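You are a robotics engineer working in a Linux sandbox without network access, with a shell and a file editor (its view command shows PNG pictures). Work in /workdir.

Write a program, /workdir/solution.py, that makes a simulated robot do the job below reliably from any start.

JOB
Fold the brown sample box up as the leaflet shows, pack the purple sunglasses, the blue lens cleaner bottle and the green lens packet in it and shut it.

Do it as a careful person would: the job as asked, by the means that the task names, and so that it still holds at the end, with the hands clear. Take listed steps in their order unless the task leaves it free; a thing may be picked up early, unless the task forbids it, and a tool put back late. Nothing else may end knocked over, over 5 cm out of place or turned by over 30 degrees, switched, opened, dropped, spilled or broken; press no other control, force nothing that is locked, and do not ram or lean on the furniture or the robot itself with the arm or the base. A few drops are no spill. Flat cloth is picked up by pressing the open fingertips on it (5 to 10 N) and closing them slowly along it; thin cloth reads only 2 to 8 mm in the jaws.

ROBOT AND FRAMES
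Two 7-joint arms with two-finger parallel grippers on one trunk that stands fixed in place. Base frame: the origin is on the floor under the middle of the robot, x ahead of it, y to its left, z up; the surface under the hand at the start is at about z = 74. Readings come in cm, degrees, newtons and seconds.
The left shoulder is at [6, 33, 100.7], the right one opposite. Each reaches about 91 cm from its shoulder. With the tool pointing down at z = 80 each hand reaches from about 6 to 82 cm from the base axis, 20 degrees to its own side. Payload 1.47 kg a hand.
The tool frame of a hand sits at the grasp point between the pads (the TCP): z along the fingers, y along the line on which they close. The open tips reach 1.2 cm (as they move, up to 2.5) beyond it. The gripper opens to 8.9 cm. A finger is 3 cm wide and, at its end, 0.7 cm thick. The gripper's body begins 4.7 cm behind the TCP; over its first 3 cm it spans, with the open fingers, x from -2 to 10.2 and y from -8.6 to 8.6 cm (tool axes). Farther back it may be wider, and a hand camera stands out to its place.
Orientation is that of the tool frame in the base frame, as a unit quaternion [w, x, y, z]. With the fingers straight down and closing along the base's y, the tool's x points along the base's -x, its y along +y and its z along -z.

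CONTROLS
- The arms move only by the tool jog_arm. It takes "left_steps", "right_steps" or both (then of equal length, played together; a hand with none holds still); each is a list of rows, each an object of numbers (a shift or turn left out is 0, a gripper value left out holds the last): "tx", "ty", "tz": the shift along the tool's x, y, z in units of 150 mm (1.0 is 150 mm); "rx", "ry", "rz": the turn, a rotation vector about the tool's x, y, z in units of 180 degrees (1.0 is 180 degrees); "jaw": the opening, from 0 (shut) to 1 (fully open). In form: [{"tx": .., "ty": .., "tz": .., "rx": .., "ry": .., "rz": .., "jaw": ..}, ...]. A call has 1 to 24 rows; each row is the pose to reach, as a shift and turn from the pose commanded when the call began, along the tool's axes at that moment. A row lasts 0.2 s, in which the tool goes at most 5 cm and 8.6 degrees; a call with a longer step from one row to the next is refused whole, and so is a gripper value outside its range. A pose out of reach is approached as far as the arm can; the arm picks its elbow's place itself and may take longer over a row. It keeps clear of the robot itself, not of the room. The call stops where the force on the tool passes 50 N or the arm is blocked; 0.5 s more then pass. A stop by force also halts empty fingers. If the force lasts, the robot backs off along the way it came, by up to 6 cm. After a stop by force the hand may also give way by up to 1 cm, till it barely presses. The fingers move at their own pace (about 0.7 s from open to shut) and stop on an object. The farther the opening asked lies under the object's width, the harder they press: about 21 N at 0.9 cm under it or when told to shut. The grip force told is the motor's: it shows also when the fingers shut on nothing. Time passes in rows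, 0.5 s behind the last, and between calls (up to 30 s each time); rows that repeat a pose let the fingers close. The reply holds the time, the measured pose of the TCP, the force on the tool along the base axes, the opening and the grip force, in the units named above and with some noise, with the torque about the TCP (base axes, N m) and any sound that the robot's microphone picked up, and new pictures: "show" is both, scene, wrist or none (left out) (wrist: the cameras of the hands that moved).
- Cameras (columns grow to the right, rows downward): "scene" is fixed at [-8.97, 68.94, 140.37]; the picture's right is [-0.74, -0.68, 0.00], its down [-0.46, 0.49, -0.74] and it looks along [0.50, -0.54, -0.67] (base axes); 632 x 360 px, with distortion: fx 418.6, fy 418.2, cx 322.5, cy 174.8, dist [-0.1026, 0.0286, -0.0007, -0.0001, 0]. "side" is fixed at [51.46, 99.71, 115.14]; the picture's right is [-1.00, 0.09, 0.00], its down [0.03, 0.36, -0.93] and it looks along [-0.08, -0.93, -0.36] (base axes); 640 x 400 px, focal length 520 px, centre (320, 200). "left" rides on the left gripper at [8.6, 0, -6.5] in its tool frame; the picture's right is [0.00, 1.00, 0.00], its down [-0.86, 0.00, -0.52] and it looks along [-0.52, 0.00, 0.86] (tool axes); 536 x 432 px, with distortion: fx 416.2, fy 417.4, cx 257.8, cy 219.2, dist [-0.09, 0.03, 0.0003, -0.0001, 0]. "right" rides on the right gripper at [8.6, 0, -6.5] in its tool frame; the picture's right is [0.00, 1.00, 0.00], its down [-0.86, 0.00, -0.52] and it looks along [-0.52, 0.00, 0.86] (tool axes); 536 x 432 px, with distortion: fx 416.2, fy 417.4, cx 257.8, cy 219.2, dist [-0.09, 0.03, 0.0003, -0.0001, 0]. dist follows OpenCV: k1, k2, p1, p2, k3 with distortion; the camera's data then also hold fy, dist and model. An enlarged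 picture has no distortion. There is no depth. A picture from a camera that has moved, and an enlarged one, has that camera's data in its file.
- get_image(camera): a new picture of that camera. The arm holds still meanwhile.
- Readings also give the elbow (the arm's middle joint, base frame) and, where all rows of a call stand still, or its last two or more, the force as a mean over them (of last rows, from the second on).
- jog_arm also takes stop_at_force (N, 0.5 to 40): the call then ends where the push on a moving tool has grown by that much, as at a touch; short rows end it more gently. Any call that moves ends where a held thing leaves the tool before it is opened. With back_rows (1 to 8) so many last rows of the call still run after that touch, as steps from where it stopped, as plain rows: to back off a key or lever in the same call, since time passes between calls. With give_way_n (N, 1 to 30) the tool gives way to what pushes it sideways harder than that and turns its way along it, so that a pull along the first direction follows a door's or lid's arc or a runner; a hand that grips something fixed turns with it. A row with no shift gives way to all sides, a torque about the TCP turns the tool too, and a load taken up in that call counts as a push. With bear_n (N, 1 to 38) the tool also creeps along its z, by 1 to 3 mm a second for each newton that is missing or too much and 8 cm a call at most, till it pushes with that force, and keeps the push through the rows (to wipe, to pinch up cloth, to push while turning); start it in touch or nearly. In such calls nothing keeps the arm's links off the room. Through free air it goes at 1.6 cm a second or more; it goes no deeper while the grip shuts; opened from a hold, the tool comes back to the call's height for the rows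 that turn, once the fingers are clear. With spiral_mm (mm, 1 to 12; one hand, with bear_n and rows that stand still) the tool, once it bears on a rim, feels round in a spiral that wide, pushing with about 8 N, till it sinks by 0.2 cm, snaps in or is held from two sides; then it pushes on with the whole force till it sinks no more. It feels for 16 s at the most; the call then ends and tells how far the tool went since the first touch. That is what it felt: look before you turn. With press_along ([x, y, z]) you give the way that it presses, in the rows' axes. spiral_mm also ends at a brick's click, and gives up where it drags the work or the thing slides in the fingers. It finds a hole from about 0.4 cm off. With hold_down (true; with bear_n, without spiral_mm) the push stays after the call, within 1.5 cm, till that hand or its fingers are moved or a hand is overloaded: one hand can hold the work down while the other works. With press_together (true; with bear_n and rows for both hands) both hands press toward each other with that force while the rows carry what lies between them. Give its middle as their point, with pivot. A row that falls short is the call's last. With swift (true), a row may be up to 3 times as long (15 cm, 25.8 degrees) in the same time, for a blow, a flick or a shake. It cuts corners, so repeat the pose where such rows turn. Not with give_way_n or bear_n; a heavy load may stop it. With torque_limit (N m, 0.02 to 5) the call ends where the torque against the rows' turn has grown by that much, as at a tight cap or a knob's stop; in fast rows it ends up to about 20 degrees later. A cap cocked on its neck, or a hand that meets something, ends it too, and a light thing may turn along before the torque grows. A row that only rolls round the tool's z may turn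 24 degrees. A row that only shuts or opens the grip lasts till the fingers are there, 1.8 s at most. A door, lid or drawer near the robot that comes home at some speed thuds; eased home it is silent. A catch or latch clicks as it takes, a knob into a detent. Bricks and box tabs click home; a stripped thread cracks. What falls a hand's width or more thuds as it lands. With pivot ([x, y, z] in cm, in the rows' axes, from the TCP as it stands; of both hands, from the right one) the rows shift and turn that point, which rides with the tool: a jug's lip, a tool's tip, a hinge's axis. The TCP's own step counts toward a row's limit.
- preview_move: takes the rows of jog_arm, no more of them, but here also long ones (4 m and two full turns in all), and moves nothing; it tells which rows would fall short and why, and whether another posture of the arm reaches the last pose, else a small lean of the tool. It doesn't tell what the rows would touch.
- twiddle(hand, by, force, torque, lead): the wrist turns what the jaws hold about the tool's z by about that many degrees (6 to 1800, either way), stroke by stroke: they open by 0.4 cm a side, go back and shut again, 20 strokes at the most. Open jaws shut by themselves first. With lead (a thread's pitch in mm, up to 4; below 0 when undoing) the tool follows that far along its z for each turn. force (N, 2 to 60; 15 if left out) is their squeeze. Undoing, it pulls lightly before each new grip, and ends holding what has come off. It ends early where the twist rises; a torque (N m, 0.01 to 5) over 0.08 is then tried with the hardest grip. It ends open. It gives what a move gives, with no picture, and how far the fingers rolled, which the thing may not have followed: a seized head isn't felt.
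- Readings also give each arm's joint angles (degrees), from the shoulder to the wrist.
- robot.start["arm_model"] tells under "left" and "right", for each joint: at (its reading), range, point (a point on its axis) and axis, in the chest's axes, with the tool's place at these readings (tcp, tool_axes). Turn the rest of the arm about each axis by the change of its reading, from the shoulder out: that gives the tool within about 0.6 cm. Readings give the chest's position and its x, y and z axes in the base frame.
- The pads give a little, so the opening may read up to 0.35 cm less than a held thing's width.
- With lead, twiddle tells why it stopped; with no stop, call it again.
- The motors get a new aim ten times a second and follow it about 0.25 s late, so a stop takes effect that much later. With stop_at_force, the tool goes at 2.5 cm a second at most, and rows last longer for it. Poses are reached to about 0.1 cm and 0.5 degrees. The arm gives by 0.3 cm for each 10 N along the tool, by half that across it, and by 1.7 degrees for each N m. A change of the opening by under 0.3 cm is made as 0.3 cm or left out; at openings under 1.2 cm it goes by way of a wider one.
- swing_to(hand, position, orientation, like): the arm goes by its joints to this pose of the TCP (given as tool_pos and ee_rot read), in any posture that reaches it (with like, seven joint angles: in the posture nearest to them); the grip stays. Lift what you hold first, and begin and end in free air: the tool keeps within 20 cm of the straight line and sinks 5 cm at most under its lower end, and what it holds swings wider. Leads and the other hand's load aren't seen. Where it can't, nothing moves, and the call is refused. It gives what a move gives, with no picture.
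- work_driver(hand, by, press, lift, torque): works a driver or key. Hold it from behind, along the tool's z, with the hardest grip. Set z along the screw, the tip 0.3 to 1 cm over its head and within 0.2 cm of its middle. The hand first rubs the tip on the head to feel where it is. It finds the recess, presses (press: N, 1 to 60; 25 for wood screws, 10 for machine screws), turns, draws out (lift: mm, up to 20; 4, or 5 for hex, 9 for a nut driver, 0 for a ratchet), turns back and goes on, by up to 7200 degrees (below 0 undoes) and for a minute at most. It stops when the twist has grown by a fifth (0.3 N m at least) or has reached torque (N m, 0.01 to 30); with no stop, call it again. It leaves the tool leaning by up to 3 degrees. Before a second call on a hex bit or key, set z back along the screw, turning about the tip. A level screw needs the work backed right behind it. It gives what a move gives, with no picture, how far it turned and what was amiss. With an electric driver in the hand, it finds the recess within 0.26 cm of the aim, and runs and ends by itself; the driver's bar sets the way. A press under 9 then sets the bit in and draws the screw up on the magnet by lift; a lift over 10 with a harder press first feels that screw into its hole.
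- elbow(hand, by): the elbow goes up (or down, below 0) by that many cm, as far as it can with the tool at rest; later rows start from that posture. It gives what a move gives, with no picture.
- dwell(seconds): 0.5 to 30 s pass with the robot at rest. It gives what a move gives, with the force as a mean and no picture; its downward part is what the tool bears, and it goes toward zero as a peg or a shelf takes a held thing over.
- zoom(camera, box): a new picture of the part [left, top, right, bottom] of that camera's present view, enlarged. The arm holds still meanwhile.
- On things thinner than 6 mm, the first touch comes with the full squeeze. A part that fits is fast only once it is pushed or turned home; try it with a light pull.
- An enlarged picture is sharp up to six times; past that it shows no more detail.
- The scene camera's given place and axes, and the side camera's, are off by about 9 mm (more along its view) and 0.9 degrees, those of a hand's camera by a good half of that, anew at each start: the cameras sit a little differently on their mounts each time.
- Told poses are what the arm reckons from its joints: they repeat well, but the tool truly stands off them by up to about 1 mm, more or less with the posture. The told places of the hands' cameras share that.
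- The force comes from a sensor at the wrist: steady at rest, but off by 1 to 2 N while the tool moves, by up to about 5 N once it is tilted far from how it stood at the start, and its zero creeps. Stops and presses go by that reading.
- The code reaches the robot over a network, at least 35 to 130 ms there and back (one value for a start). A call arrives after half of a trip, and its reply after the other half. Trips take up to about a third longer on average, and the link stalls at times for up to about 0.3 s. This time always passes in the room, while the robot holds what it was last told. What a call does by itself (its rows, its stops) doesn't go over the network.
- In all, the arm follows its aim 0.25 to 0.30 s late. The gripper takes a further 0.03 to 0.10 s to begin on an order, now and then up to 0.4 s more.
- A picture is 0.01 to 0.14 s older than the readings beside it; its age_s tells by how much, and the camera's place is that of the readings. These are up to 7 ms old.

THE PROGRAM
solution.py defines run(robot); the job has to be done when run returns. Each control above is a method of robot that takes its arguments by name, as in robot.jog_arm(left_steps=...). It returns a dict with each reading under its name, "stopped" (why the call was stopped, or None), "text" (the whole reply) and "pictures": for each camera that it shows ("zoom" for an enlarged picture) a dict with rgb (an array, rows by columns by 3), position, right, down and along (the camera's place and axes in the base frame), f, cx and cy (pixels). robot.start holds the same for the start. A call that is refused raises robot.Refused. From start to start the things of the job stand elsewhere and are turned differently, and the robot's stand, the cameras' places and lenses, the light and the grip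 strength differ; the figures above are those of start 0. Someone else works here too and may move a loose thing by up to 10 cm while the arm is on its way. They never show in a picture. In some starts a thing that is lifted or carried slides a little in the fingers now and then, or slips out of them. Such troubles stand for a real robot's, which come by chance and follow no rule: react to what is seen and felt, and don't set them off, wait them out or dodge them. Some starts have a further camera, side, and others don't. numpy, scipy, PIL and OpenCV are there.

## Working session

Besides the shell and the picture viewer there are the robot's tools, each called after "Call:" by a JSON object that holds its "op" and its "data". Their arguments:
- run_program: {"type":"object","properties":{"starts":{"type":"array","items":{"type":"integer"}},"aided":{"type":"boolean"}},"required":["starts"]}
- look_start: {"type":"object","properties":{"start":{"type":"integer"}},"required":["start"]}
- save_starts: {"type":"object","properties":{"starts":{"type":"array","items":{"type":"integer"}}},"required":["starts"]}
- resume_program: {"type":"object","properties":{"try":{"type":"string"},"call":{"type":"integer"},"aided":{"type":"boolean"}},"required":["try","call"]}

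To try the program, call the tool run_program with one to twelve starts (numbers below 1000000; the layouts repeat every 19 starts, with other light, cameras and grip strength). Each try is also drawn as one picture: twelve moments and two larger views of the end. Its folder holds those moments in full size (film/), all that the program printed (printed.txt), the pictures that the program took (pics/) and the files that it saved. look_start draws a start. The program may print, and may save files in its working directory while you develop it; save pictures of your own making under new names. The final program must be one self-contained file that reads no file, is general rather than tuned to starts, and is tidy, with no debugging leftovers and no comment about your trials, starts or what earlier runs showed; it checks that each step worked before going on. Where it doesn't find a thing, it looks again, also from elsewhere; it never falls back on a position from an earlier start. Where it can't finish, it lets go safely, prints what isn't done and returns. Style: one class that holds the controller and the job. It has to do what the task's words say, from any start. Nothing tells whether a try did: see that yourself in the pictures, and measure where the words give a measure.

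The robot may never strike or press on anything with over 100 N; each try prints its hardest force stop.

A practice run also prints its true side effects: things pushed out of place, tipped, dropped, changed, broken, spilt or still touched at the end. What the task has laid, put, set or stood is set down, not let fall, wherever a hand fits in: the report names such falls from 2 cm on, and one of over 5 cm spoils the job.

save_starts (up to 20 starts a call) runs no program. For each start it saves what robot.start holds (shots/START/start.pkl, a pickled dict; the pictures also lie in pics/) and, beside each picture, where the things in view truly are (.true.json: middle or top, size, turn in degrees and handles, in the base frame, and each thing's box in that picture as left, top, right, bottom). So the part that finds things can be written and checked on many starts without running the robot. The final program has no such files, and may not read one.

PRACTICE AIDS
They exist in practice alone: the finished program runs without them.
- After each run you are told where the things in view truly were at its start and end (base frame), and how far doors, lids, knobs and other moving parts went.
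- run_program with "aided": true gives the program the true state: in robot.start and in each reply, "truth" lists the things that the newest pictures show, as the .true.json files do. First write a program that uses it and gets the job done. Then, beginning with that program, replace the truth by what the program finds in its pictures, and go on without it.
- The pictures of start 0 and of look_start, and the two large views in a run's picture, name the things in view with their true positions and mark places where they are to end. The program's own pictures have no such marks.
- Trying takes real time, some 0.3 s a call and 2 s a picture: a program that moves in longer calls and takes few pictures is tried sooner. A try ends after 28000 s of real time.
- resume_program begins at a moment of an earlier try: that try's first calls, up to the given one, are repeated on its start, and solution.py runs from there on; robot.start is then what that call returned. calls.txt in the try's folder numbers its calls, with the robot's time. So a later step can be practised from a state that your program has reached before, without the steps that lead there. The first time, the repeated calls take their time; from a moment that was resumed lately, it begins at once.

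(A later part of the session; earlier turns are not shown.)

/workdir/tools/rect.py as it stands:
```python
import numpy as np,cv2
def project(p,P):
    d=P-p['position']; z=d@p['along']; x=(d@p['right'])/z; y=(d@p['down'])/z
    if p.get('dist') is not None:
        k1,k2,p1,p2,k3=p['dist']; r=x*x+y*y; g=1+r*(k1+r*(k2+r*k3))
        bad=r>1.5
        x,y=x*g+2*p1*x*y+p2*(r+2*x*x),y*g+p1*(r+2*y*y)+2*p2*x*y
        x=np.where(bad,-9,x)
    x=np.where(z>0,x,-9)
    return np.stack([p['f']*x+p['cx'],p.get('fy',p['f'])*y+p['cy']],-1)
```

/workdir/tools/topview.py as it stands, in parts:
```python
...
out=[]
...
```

```bash
cd /workdir; for r in 019 026 028; do echo "== $r"; sed -n '/^def main/,$p' runs/${r}_start7/solution.py; cat runs/${r}_start7/printed.txt | cut -c1-200; done
```

```text
== 019
def main(d):
    c=Y
    d.swing('right',*d.nose(X,c,18,(0,0),12,0))
    d.hold('left',(-2.5,0),down(-X,-X,15),swing=True); d.shot('s','side')
    d.side('right',1,wait=(0,10,20,30,30))
    d.up('left'); d.move(left=d.nose(-X,c,14.3,(0,0),9,0))
    d.hold('right',(2.5,0),down(X,X,15))
    d.side('left',-1,wait=(60,))
    d.ear('left',-1,-1,140,30); d.ear('left',-1,1,150,15)
    d.up('right'); d.move(right=d.nose(X,c,14.3,(0,0),10,0))
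    d.hold('left',(-2.5,0),down(-X,-X,15)); d.shot('s','scene')
    d.ear('right',1,-1,160,10); d.ear('right',1,1,130,60)
    d.look('a',size=200)
    print(d.q('left'),d.q('right'))
hold [-0.81 -5.43 25.9 ]  box=0.0,0.0,0.1 y-92.0 t0
push z=0.00 [10.9  6.6]  -0.0 box=0.0,0.0,0.1 y-92.0 t0
35 [ 9.8 -0.3]  28.6 box=0.0,0.0,0.1 y-92.0 t0
free [ 0.1 -0.6]  10.4 box=-0.1,-0.0,0.1 y-92.0 t0
90 [2.9 1.5]  85.3 box=-0.3,0.1,0.1 y-92.0 t0
bend [1.2 2.8]  130.9 box=-0.3,0.1,0.1 y-92.0 t0
wait 0 [1.2 2.8]  130.9 box=-0.3,0.1,0.1 y-92.0 t0
free [-0.7 -0.5]  65.0 box=-0.3,0.2,0.1 y-92.0 t0
bend [1.4 2.6]  132.2 box=-0.3,0.2,0.1 y-92.0 t0
wait 10 [0.9 2.3]  132.8 box=-0.3,0.2,0.1 y-92.0 t0
free [-1.  -0.4]  78.6 box=-0.2,0.2,0.1 y-92.0 t0
bend [0.3 2.5]  132.3 box=-0.2,0.2,0.1 y-92.0 t0
wait 20 [0.6 2.2]  132.0 box=-0.2,0.2,0.1 y-92.0 t0
free [-1.2 -0.1]  78.0 box=-0.2,0.2,0.1 y-92.0 t0
bend [-0.   2.6]  131.9 box=-0.2,0.2,0.1 y-92.0 t0
wait 30 [0.1 2.2]  132.5 box=-0.2,0.2,0.1 y-92.0 t0
free [-0.5 -0.7]  78.3 box=-0.2,0.2,0.1 y-92.0 t0
bend [1.2 2.1]  132.7 box=-0.2,0.2,0.1 y-92.0 t0
wait 30 [0.9 2.3]  132.8 box=-0.2,0.2,0.1 y-92.0 t0
free [-0.7 -0.3]  78.0 box=-0.2,0.2,0.1 y-92.0 t0
hold [ 1.04 -1.06 22.7 ]  box=-0.2,0.1,0.1 y-92.0 t0
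push z=-0.07 [-11.9   2.4]  0.0 box=0.0,0.0,0.1 y-92.0 t0
35 [-10.4   1.8]  32.9 box=0.1,0.0,0.1 y-92.0 t0
free [-0.1  0.2]  12.7 box=0.1,0.0,0.1 y-92.0 t0
90 [-3.2  0.1]  86.0 box=0.2,0.0,0.1 y-92.0 t0
bend [-1.8  3.2]  128.8 box=0.2,0.0,0.1 y-92.0 t0
wait 60 [-1.7  2.2]  131.1 box=0.2,0.1,0.1 y-92.0 t0
free [0.4 0.2]  77.9 box=0.2,0.1,0.1 y-92.0 t0
140 30s [-0.2 -0.5 -0.3]  77.1 139.6 box=0.1,0.1,0.1 y-91.0 t0
free [-0.3 -0.2  0. ]  75.5 83.0 box=0.1,0.1,0.1 y-91.0 t0
150 15s [0.2 0.6 0.3]  74.2 144.6 box=0.1,0.1,0.1 y-91.0 t0
free [ 0.1 -0.2  0. ]  74.1 86.1 box=0.1,0.1,0.1 y-91.0 t0
hold [-0.46 -3.92 23.6 ]  box=0.3,-0.1,0.1 y-91.0 t0
160 10s [-0.4  0.1  0.1]  73.1 154.8 box=0.0,0.0,0.1 y-91.0 t0
free [ 0.3  0.  -0.3]  73.0 92.3 box=0.0,0.0,0.1 y-91.0 t0
130 60s [-0.   0.8  0.1]  80.0 127.6 box=-0.0,0.1,0.1 y-91.0 t0
free [-0.1  0.3 -0.1]  78.0 75.8 box=-0.0,0.1,0.1 y-91.0 t0
[ 15.7   6.6   3.1 148.9  36.3  23.6  73.3] [33.7 30.1  7.1 97.6  5.7 45.9 36.9]
== 026
def main(d):
    h='right'; u=-Y; c=X; v=(1,0)
    names=('front wall','wall top','inner wall','left side','left front ear','right side','right front ear')
    def pr(tag): print(tag,(d.Fb(h)-d.f0).round(1),d.ang(*names),d.last['right_width'])
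    N=lambda s,z,t=0:d.nose(u,c,s,v,z,t)
    d.up('left'); d.move(right=[d.nose(X,Y,16,(0,-10),11,0),N(18,10)])
    d.hold('left',(-2.5,3.5),down(V(-1,1,0),V(-1,1,0),24),pre=-4*Y); d.look('a',size=200)
    z=d.prise(h,u,c,v,7.4,17.1,32,'front wall',C=7,pen=0.9); pr('free')
    d.erect(h,u,c,v,7.4,17.1,z,70); pr(70); d.need('front wall',40)
    d.move(right=[d.pad(u,c,15,v,5,5.3,12),d.pad(u,c,18,v,3,5.3,12),N(19,3)]); pr('free')
    def arc(a):
        pen=np.interp(a,[10,45,90],[0.4,0.3,0.1]); dep=np.interp(a,[20,60,90],[2.0,2.0,0.7]); back=np.interp(a,[75,90],[0.68,0])
        return N(7.4+9.7*cos(a)+0.15*sin(a)-pen+back,z+9.7*sin(a)-0.15*cos(a)-dep,0)
    for aa in ((28,34,40,50),(60,70,80),(85,90)):
        d.move(right=[arc(a) for a in aa]); pr(aa[-1])
    d.look('b',size=200)
    def top(f,r=4.5): return N(7.4-r*sin(f)+0.15*cos(f),4.68+r*cos(f)+0.15*sin(f))
    for ff in ((8,15),(22,30),(40,50),(60,70,78)):
        d.move(right=[top(f) for f in ff]); pr(f'top {ff[-1]}')
    d.look('c',size=200)
    A=lambda s,z,w:d.pad(Y,c,-s,v,z,w,0)
    d.move(right=[A(3.55,5.75,w) for w in (1.2,2.4,3.6,4.8,4.8)]); pr('open')
    def low(t,r=3.2):
        s=6.7-r*cos(t)-0.15*sin(t); return A(s,4.68-r*sin(t)+0.15*cos(t),7.55-s+np.interp(t,[0,30,60],[0.6,0.3,0]))
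    for tt in ((0,10),(20,30),(40,50),(60,),(70,),(80,)):
        d.move(right=[low(t) for t in tt]); pr(f'low {tt[-1]}')
    d.look('d',size=200)
    d.move(right=[A(6.55,1.5,1.0)]*3); pr('shut'); print(d.extra())
    d.move(right=[(None,None,0)]*3); pr('shut0'); print(d.extra())
    d.wait(3); d.move(right=[(None,None,0.4)]*3); pr('open')
    d.up('right'); pr('up'); d.look('e',size=200)
hold [-1. -9. 29.] [ 0.  1. 27.]  box=0.0,-0.1,0.1 y-91.0 t0
prise z=-0.01 pen=0.81 [ 0. -8.  0.] [ 1.6 -6.   1.7]  21.6 box=0.0,0.0,0.1 y-91.0 t0
free [0.4 0.1 0.3]  5.0 0.2 0.4 74.0 82.9 78.0 92.2 box=0.0,0.0,0.1 y-91.0 t0 7.07
70 [ 0.4 -2.9  1.5]  62.7 8.7 7.7 74.0 82.9 78.0 92.2 box=0.0,0.0,0.1 y-91.0 t0 5.33
free [ 0.3  0.3 -0.5]  20.3 -0.5 -0.2 74.0 82.9 78.0 92.2 box=0.0,0.0,0.1 y-91.0 t0 0.0
50 [  6.2 -10.2   9.5]  31.1 13.2 12.9 74.0 82.9 78.0 92.2 box=-0.1,0.2,0.1 y-91.0 t0 0.0
80 [-0.3 -1.9  2.3]  64.9 14.9 10.3 74.0 82.9 78.0 92.2 box=-0.1,0.2,0.1 y-91.0 t0 0.0
90 [ 1.1 -1.2  0.2]  80.6 12.3 8.1 74.0 86.5 78.0 92.2 box=-0.1,0.2,0.1 y-91.0 t0 0.0
top 15 [-0.1 -1.5  0.8]  87.4 12.0 7.9 74.0 88.7 78.0 92.2 box=-0.1,0.2,0.1 y-91.0 t0 0.0
top 30 [-0.7 -1.4  2.5]  92.2 14.6 9.7 74.0 96.8 77.8 99.3 box=-0.1,0.2,0.1 y-91.0 t0 0.0
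top 50 [ 0.6 -1.4  3.8]  95.0 23.3 15.1 74.0 108.0 77.3 117.8 box=-0.1,0.2,0.1 y-91.0 t0 0.0
   !!GAP (0.7, 'w', 'w2')
top 78 [-0.2  0.6  5.6]  94.6 52.7 15.4 77.4 114.8 77.2 115.3 box=-0.1,0.2,0.1 y-91.0 t0 0.0
   !!GAP (0.7, 'w', 'w2')
open [1.4 0.6 5.6]  94.3 53.5 14.0 77.6 113.7 77.4 114.1 box=-0.1,0.2,0.1 y-91.0 t0 4.84
low 10 [2.1 3.5 9.9]  92.5 64.9 18.7 83.2 116.0 83.2 116.5 box=-0.1,0.2,0.1 y-91.0 t0 4.73
low 30 [ 5.4  1.  16.7]  91.5 76.8 19.7 89.7 113.9 90.1 116.0 box=-0.1,0.2,0.1 y-91.0 t0 4.21
low 50 [12.  -3.7 30. ]  91.5 63.4 41.1 90.1 112.3 90.7 114.3 box=-0.1,0.2,0.1 y-91.0 t0 3.59
low 60 [10.  -4.2 26.9]  91.2 58.0 62.5 92.1 105.8 92.0 105.2 box=-0.1,0.2,0.1 y-91.0 t0 2.99
low 70 [ 7.4 -3.8 23.3]  91.0 47.2 89.5 92.0 99.4 92.0 99.3 box=-0.1,0.2,0.1 y-91.0 t0 2.47
   !!STOP stopped in row 1 (right hand): the held thing left the tool; the commanded pose is now the measured one
low 80 [-1.3  0.1  2.9]  89.2 67.0 101.6 87.8 89.8 87.8 89.8 box=-0.1,0.2,0.1 y-91.0 t0 1.51
shut [-1.2  1.4  3.1]  89.6 68.2 107.4 88.0 89.8 88.0 89.8 box=-0.1,0.1,0.1 y-91.0 t0 1.17

shut0 [-1.   0.7  2.7]  90.0 69.0 111.0 88.2 89.6 88.2 89.6 box=-0.1,0.1,0.1 y-91.0 t0 0.96

open [ 0.7  2.9 -0.3]  88.0 60.6 96.0 87.7 89.4 87.8 89.4 box=-0.1,0.1,0.1 y-91.0 t0 3.59
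up [ 0.4  0.5 -0.3]  52.3 37.6 64.4 78.2 83.0 79.3 87.5 box=-0.1,0.1,0.1 y-91.0 t0 3.51
== 028
def main(d):
    h='left'; d.f0=V(0,0,0)
    names=('front wall','wall top','inner wall','left side','left front ear','right side','right front ear')
    def pr(tag): print(tag,(d.Fb(h)-d.f0).round(1),d.Fb('right').round(1),d.ang(*names),d.last['right_width'],d.extra()[:150])
    d.up('left'); pr('up')
    R=down(Y,-X,42); P=lambda z:d.pose((-6.8,-6.8,z),R,d.noseoff(R,-X)*V(1,-1,1),0)
    d.move(left=[d.pose((-13,-3,10),R),P(8),P(5.6)]); d.sync(h); d.f0=d.Fb(h)
    for z in (5.0,4.7,4.4,4.1):
        d.move(left=[P(z)]*2); pr(z)
    d.look('a',size=120,at=(-5,-7,2))
    for w in (1.3,1.6):
        d.move(right=[(None,None,w/8.88)]*3); pr(w)
    d.move(right=[(None,None,0)]*3); pr(0)
    d.move(left=d.pose((-13,-6,9),R)); pr('up')
    d.move(right=[(None,None,0.4)]*3); pr('open')
    d.up('right'); pr('up'); d.look('e',size=200)
up [-0.3  0.9  0.1] [-0.1 -0.3  6.8]  90.0 69.0 111.0 88.2 None 88.2 89.6 box=0.0,0.0,0.2 y-91.0 t0 0.91 
5.0 [0.2 0.1 0.1] [ 0.4 -0.2  7.1]  90.0 68.9 111.2 88.2 None 88.2 89.6 box=-0.1,-0.0,0.2 y-91.0 t0 0.91 
4.7 [-0.7 -1.9  5. ] [-0.4  0.5  3.6]  90.1 68.9 111.1 88.2 None 88.2 89.6 box=0.0,0.0,0.2 y-91.0 t0 0.91 
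4.4 [-0.1 -3.9 13. ] [-0.3  1.8  3.2]  90.4 69.1 110.9 88.3 None 88.3 89.8 box=0.0,0.0,0.2 y-91.0 t0 0.91 
4.1 [ 0.6 -6.6 21.7] [-1.   2.9  3. ]  90.5 70.0 110.1 88.3 None 88.3 89.9 box=0.0,0.0,0.2 y-91.0 t0 0.91 
   !! heard: click, click
1.3 [ 0.3 -3.3 17.8] [-0.4  0.8  0.9]  90.6 81.3 97.7 88.9 None 88.9 90.1 box=0.0,0.0,0.2 y-91.0 t0 1.33 heard: click, click
1.6 [ 0.4 -3.4 17.8] [-0.4  0.8  1.1]  90.6 81.3 97.7 88.9 None 88.9 90.1 box=0.0,0.0,0.2 y-91.0 t0 1.64 
0 [-1.  -3.9 18.7] [-1.9  2.6  1.1]  90.3 82.9 97.7 88.9 None 88.9 89.8 box=0.0,0.0,0.2 y-91.0 t0 0.96 
up [-0.1 -0.1  0. ] [-0.   0.5  2.2]  89.9 83.0 97.6 88.9 None 88.9 89.6 box=-0.1,-0.0,0.2 y-91.0 t0 0.96 
open [ 0.   0.  -0.1] [-0.3  0.5  1.2]  89.4 81.3 97.7 88.9 None 88.9 89.6 box=-0.1,-0.0,0.2 y-91.0 t0 3.51 
up [ 0.   0.  -0.2] [-0.1  0.7  1.2]  89.4 81.3 97.7 88.9 None 88.9 89.6 box=-0.1,-0.0,0.2 y-91.0 t0 3.51 
```

View /workdir/start0/pics/000_scene.png

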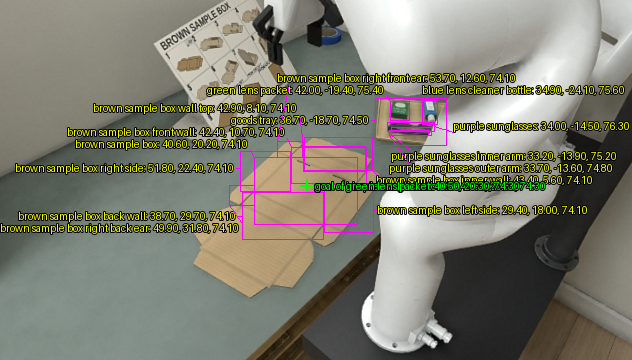

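```bash
cd /workdir; cat tools/topview.py; cat tools/mont.py; ls runs/037_start7 runs/037_start7/pics shots/0 shots/0/pics tmp; cat runs/037_start7/printed.txt; python3 - <<'E'
import pickle
s=pickle.load(open('shots/0/start.pkl','rb'))
print(s.keys()); print(s['text']); print({k:(v if k!='rgb' else v.shape) for k,v in s['pictures']['left'].items()})
o=pickle.load(open('runs/037_start7/out.pkl','rb'))
print(o['log'][5]['text']); print(o['log'][5].keys())
for t in o['log'][5]['truth']: print(t)
E
```

```text
import pickle,sys,numpy as np,cv2
sys.path.insert(0,'/workdir/tools')
from rect import project
from mont import mont
xs=np.arange(105,5,-0.35); ys=np.arange(75,-65,-0.35)
P=np.stack([*np.meshgrid(xs,ys,indexing='ij'),np.full((len(xs),len(ys)),74.0)],-1)
out=[]
for n in range(19):
    st=pickle.load(open(f'/workdir/shots/{n}/start.pkl','rb')); im=np.zeros((*P.shape[:2],3),np.uint8)
    for c in ('side','scene','left','right'):
        p=st['pictures'][c]; p={**p,**{k:np.array(p[k]) for k in('position','right','down','along')}}
        uv=project(p,P).astype(np.float32); H,W=p['rgb'].shape[:2]
        m=(uv[...,0]>0)&(uv[...,0]<W-1)&(uv[...,1]>0)&(uv[...,1]<(H-1 if c in('side','scene') else H*0.62))
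        im[m]=cv2.remap(p['rgb'],uv[...,0],uv[...,1],cv2.INTER_LINEAR)[m]
    for x in (20,30,70,80): cv2.line(im,(0,int((105-x)/0.35)),(400,int((105-x)/0.35)),(255,0,0),1)
    out.append(im[:,:,::-1].copy())
cv2.imwrite('/workdir/tmp/v.png',mont(out,4,1.0,[str(i) for i in range(19)]))
import sys, numpy as np, cv2
def mont(ims, cols, scale=1.0, labels=None):
    ims=[cv2.resize(i,None,fx=scale,fy=scale,interpolation=cv2.INTER_AREA if scale<1 else cv2.INTER_CUBIC) for i in ims]
    h=max(i.shape[0] for i in ims); w=max(i.shape[1] for i in ims)
    rows=(len(ims)+cols-1)//cols
    out=np.zeros((rows*h,cols*w,3),np.uint8)
    for k,i in enumerate(ims):
        r,c=divmod(k,cols); out[r*h:r*h+i.shape[0],c*w:c*w+i.shape[1]]=i
        if labels: cv2.putText(out,str(labels[k]),(c*w+4,r*h+16),0,0.5,(0,255,255),1,cv2.LINE_AA)
    return out
if __name__=='__main__':
    out,cols,scale=sys.argv[1],int(sys.argv[2]),float(sys.argv[3])
    fs=sys.argv[4:]
    cv2.imwrite(out,mont([cv2.imread(f) for f in fs],cols,scale,[f[-28:] for f in fs]))
runs/037_start7:
calls.txt
film
film.png
out.pkl
pics
printed.txt
solution.py

runs/037_start7/pics:
271_side.json
271_side.png
272_zoom.json
272_zoom.png
276_zoom.json
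276_zoom.png
282_zoom.json
282_zoom.png
290_zoom.json
290_zoom.png
291_right.json
291_right.png

shots/0:
pics
start.pkl

shots/0/pics:
000_left.json
000_left.png
000_left.true.json
000_right.json
000_right.png
000_right.true.json
000_scene.json
000_scene.png
000_scene.true.json
000_side.json
000_side.png
000_side.true.json

tmp:
a.png
b.png
leaf.png
out.pkl
stat.py
stat2.py
top.png
v.png
hold [-0.  1. -0.] [ 5. -3. 15.]  38.8 0.1 49.7 box=-0.1,-0.0,0.1 y-91.0 t0 
under [-0.  1.  1.] [ 4. -3. 14.]  38.8 0.1 49.7 box=-0.1,-0.0,0.1 y-91.0 t0 
up [-1.  2. -1.] [ 4. -4. 14.]  85.0 4.9 49.7 box=-0.1,-0.0,0.5 y-91.0 t3 
46 [-0.  3.  2.] [ 3. -3. 14.]  90.7 45.7 49.7 box=-0.1,-0.0,0.1 y-91.0 t0 
61 [-1.  3.  1.] [ 3. -3. 14.]  90.7 59.5 49.7 box=-0.1,-0.0,0.2 y-91.0 t0 
let go [-0.  1.  2.] [ 1. -1.  3.]  90.7 59.3 49.7 box=-0.2,-0.2,0.1 y-91.0 t0 
70 [-0.  2.  2.] [ 1. -1.  2.]  90.6 68.3 49.7 box=-0.1,-0.2,0.1 y-91.0 t0 
(-8.4, 5.85) [0. 4. 3.] [ 0. -2.  1.]  89.9 68.2 64.8 box=-0.2,-0.2,0.1 y-91.0 t0 
(-7.6, 5.2) [0. 4. 3.] [ 0. -2.  1.]  89.9 68.0 79.6 box=-0.2,-0.2,0.1 y-91.0 t0 
(-6.8, 5.1) [0. 5. 5.] [ 0. -3. -0.]  89.6 67.5 92.4 box=-0.2,-0.2,0.1 y-91.0 t0 
(-6.1, 5.1) [0. 5. 6.] [ 1. -3. -1.]  89.6 66.9 103.6 box=-0.2,-0.2,0.1 y-91.0 t0 
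76 [-0.  4.  4.] [ 0. -2. -0.]  90.5 72.3 105.7 box=-0.2,-0.2,0.1 y-91.0 t0 
80 [-1.  3.  5.] [ 0. -3. -0.]  90.2 76.7 100.1 box=-0.2,-0.2,0.1 y-91.0 t0 
84 [-1.  3.  4.] [ 1. -0.  1.]  88.9 82.9 94.0 box=-0.2,-0.2,0.1 y-91.0 t0 
out [-1.  3.  2.] [0. 0. 1.]  87.4 85.0 91.8 box=-0.1,-0.5,0.1 y-91.0 t0 
pressed [0. 1. 4.] [0. 1. 1.]  87.3 92.8 86.7 box=-0.2,-0.6,0.1 y-91.0 t0 
released [-0.  2. -0.] [0. 0. 1.]  87.3 93.0 86.6 box=-0.2,-0.6,0.1 y-91.0 t0 
end [-0.  1. -0.] [0. 0. 1.]  87.3 93.0 86.6 box=-0.2,-0.6,0.1 y-91.0 t0 
dict_keys(['stopped', 'text', 'clock', 'left_tool_pos', 'left_ee_rot', 'left_contact_force', 'left_wrist_torque', 'left_width', 'left_grasp_force', 'left_joint angles', 'left_elbow', 'right_tool_pos', 'right_ee_rot', 'right_contact_force', 'right_wrist_torque', 'right_width', 'right_grasp_force', 'right_joint angles', 'right_elbow', 'chest position', 'chest axes', 'pictures', 'arm_model'])
clock: 0.0
left_tool_pos: [41.55, 20.44, 108.39]
left_ee_rot: [0.002, 0.001, 1.0, -0.001]
left_contact_force: [0.0, 0.0, 0.0]
left_wrist_torque: [0.0, 0.0, 0.0]
left_width: 8.88
left_grasp_force: 0.0
left_joint angles: [37.6, -20.6, -14.7, 117.5, -5.2, 82.2, -155.7]
left_elbow: [2.41, 37.4, 129.89]
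right_tool_pos: [36.33, -14.38, 107.82]
right_ee_rot: [-0.001, -0.001, 1.0, 0.0]
right_contact_force: [0.0, 0.0, 0.0]
right_wrist_torque: [0.0, 0.0, 0.0]
right_width: 8.88
right_grasp_force: 0.1
right_joint angles: [60.0, -26.1, -22.2, 121.6, -9.6, 82.9, -139.1]
right_elbow: [3.5, -41.41, 129.19]
chest position: [0.01, 0.02, 100.69]
chest axes: [[1.0, 0.0004, 0.0], [-0.0004, 1.0, 0.0], [0.0, 0.0, 1.0]]
{'position': array([ 32.89,  20.51, 114.78]), 'right': array([ 2.e-04,  1.e+00, -2.e-04]), 'down': array([ 0.8543, -0.    ,  0.5197]), 'along': array([ 5.197e-01, -3.000e-04, -8.544e-01]), 'f': 416.2, 'cx': 257.8, 'cy': 219.2, 'fy': 417.4, 'dist': array([-0.09  ,  0.03  ,  0.0003, -0.0001,  0.    ]), 'model': 'radial', 'age_s': 0.022, 'rgb': (432, 536, 3)}
clock: 669.5
left_tool_pos: [56.56, 36.41, 100.18]
left_ee_rot: [0.256, 0.967, -0.008, -0.005]
left_contact_force: [1.3, 0.2, -0.1]
left_wrist_torque: [-0.01, 0.13, -0.07]
left_width: 0.0
left_grasp_force: 23.2
left_joint angles: [-8.6, 11.8, -8.7, 99.2, 30.2, 80.9, -26.3]
left_elbow: [16.8, 35.5, 128.3]
right_tool_pos: [29.09, 14.64, 81.15]
right_ee_rot: [0.284, 0.008, 0.959, -0.003]
right_contact_force: [-1.2, -0.6, 2.4]
right_wrist_torque: [0.05, 0.04, 0.04]
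right_width: 4.0
right_grasp_force: 0.0
right_joint angles: [73.3, 21.7, -0.1, 120.4, -52.7, 41.2, -63.9]
right_elbow: [10.51, -17.9, 125.99]
right joints allow a turn about the tool's z of: [280.0, -110.0]
chest position: [0.0, 0.01, 100.69]
chest axes: [[1.0, 0.0, 0.0], [0.0, 1.0, 0.0], [0.0, 0.0, 1.0]]
dict_keys(['stopped', 'text', 'clock', 'left_tool_pos', 'left_ee_rot', 'left_contact_force', 'left_wrist_torque', 'left_width', 'left_grasp_force', 'left_joint angles', 'left_elbow', 'right_tool_pos', 'right_ee_rot', 'right_contact_force', 'right_wrist_torque', 'right_width', 'right_grasp_force', 'right_joint angles', 'right_elbow', "right joints allow a turn about the tool's z of", 'chest position', 'chest axes', 'truth'])
{'name': 'brown sample box', 'centre': [38.2, 15.5, 74.1], 'size': [18.3, 14.8, 0.3], 'yaw': -91.0, 'tilt': 0, 'foot_top_z': [74.0, 74.3]}
{'name': 'purple sunglasses', 'centre': [33.6, -15.5, 76.3], 'size': [14.4, 4.1, 2.1], 'yaw': 104.0, 'tilt': 1, 'foot_top_z': [75.2, 77.4]}
{'name': 'brown sample box inside', 'top': [38.3, 15.5, 74.3], 'size': [15.6, 11.1], 'yaw': -91.0}
{'name': 'blue lens cleaner bottle', 'centre': [42.9, -17.9, 75.6], 'size': [3.2, 9.4, 2.2], 'yaw': 108.0, 'tilt': 0, 'foot_top_z': [74.5, 76.7]}
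{'name': 'green lens packet', 'centre': [40.9, -9.7, 75.4], 'size': [4.8, 6.2, 1.8], 'yaw': 99.0, 'tilt': 0, 'foot_top_z': [74.5, 76.3]}
{'name': 'brown sample box wall top', 'centre': [31.1, 15.7, 78.7], 'moves': 'turns', 'axis': [0.02, 1.0, 0.0], 'pivot': [30.7, 15.7, 78.6], 'now': 79.5, 'shut_open': [90.0, 0.0]}
{'name': 'brown sample box front wall', 'centre': [30.7, 15.7, 76.4], 'moves': 'turns', 'axis': [0.02, 1.0, 0.0], 'pivot': [30.8, 15.7, 74.2], 'now': 89.5, 'shut_open': [90.0, 0.0]}
{'name': 'brown sample box inner wall', 'centre': [31.4, 15.7, 76.6], 'handles': [[31.5, 15.7, 75.2]], 'moves': 'turns', 'axis': [0.02, 1.0, 0.0], 'pivot': [31.4, 15.7, 78.8], 'now': 99.4, 'shut_open': [90.0, 0.0]}
{'name': 'brown sample box right side', 'centre': [38.0, 6.4, 76.4], 'moves': 'turns', 'axis': [-1.0, 0.02, 0.0], 'pivot': [38.0, 6.4, 74.1], 'now': 88.8, 'shut_open': [90.0, 0.0]}
{'name': 'brown sample box left side', 'centre': [38.4, 24.7, 76.4], 'moves': 'turns', 'axis': [1.0, -0.02, 0.0], 'pivot': [38.4, 24.7, 74.1], 'now': 88.8, 'shut_open': [90.0, 0.0]}
{'name': 'brown sample box right back ear', 'centre': [44.8, 8.7, 76.4], 'handles': [[44.6, 10.6, 76.1]], 'moves': 'turns', 'axis': [0.0, -0.02, 1.0], 'pivot': [45.0, 6.2, 76.5], 'now': 96.4, 'shut_open': [90.0, 0.0]}
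{'name': 'brown sample box left back ear', 'centre': [45.6, 22.0, 76.4], 'handles': [[45.6, 20.1, 75.6]], 'moves': 'turns', 'axis': [0.0, -0.02, -1.0], 'pivot': [45.4, 24.6, 76.5], 'now': 86.1, 'shut_open': [90.0, 0.0]}
{'name': 'brown sample box back wall', 'centre': [47.3, 15.3, 75.6], 'moves': 'turns', 'axis': [-0.02, -1.0, 0.0], 'pivot': [45.6, 15.4, 74.1], 'now': 38.8, 'shut_open': [90.0, 0.0]}
{'name': 'brown sample box left lid wing', 'centre': [53.8, 23.6, 82.8], 'handles': [[53.9, 23.3, 84.3]], 'moves': 'turns', 'axis': [0.78, -0.02, 0.63], 'pivot': [54.7, 23.9, 81.3], 'now': 100.8, 'shut_open': [90.0, 0.0]}
{'name': 'brown sample box lid flap', 'centre': [59.9, 15.0, 87.4], 'handles': [[59.9, 15.0, 88.5]], 'moves': 'turns', 'axis': [-0.02, -1.0, 0.0], 'pivot': [59.8, 15.0, 85.6], 'now': 49.7, 'shut_open': [90.0, 0.0]}
{'name': 'brown sample box lid', 'centre': [54.5, 15.2, 81.3], 'moves': 'turns', 'axis': [-0.02, -1.0, 0.0], 'pivot': [49.1, 15.3, 77.0], 'now': 0.1, 'shut_open': [90.0, 0.0]}
```

```bash
cd /workdir; python3 tools/topview.py; python3 - <<'E'
import json,glob
for n in range(19):
    T={}
    for f in glob.glob(f'shots/{n}/pics/*.true.json'):
        j=json.load(open(f)); j=j if isinstance(j,list) else j.get('things',j)
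        for t in j: T[t['name']]=t
    b=T['brown sample box']; t=T.get('goods tray')
    print(n,b['centre'][:2],b['yaw'],'tray',t and (t.get('centre') or t.get('top'))[:2],t and t['yaw'],[ (k,(v.get('centre') or v.get('top'))[:2]) for k,v in T.items() if not any(w in k for w in ('brown','purple','blue lens','green lens','tray'))])
E
```

```text
0 [40.6, 20.2] 11.0 tray [36.7, -18.7] 34.0 []
1 [52.1, 23.2] -51.0 tray [51.9, -12.1] -166.0 []
2 [40.7, 22.7] -87.0 tray [42.9, -7.9] 29.0 []
3 [49.2, 25.2] -111.0 tray [50.4, -7.5] -58.0 []
4 [37.3, 5.5] -91.0 tray [48.8, -23.6] 114.0 []
5 [46.0, 26.7] -4.0 tray None None []
6 [39.5, 20.3] -36.0 tray [51.9, -15.8] 156.0 []
7 [41.4, 15.5] -92.0 tray [38.4, -14.4] 104.0 []
8 [45.9, 25.2] -138.0 tray [45.2, -12.2] 79.0 []
9 [47.9, 21.2] 1.0 tray [57.9, -19.7] 54.0 []
10 [48.6, 23.7] -117.0 tray [52.6, -8.5] 42.0 []
11 [41.4, 30.5] -15.0 tray [51.9, -13.7] -17.0 []
12 [41.1, 20.2] -124.0 tray None None [('box leaflet', [85.2, 19.2])]
13 [46.8, 18.3] -91.0 tray [51.3, -10.8] 138.0 []
14 [48.5, 22.2] -30.0 tray None None []
15 [51.9, 15.2] -76.0 tray [54.8, -15.4] -118.0 []
16 [38.4, 17.4] -69.0 tray [35.8, -12.9] -66.0 []
17 [39.2, 11.7] -99.0 tray [50.4, -18.4] -145.0 []
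18 [51.7, 7.3] -17.0 tray [46.9, -25.1] -54.0 []
```

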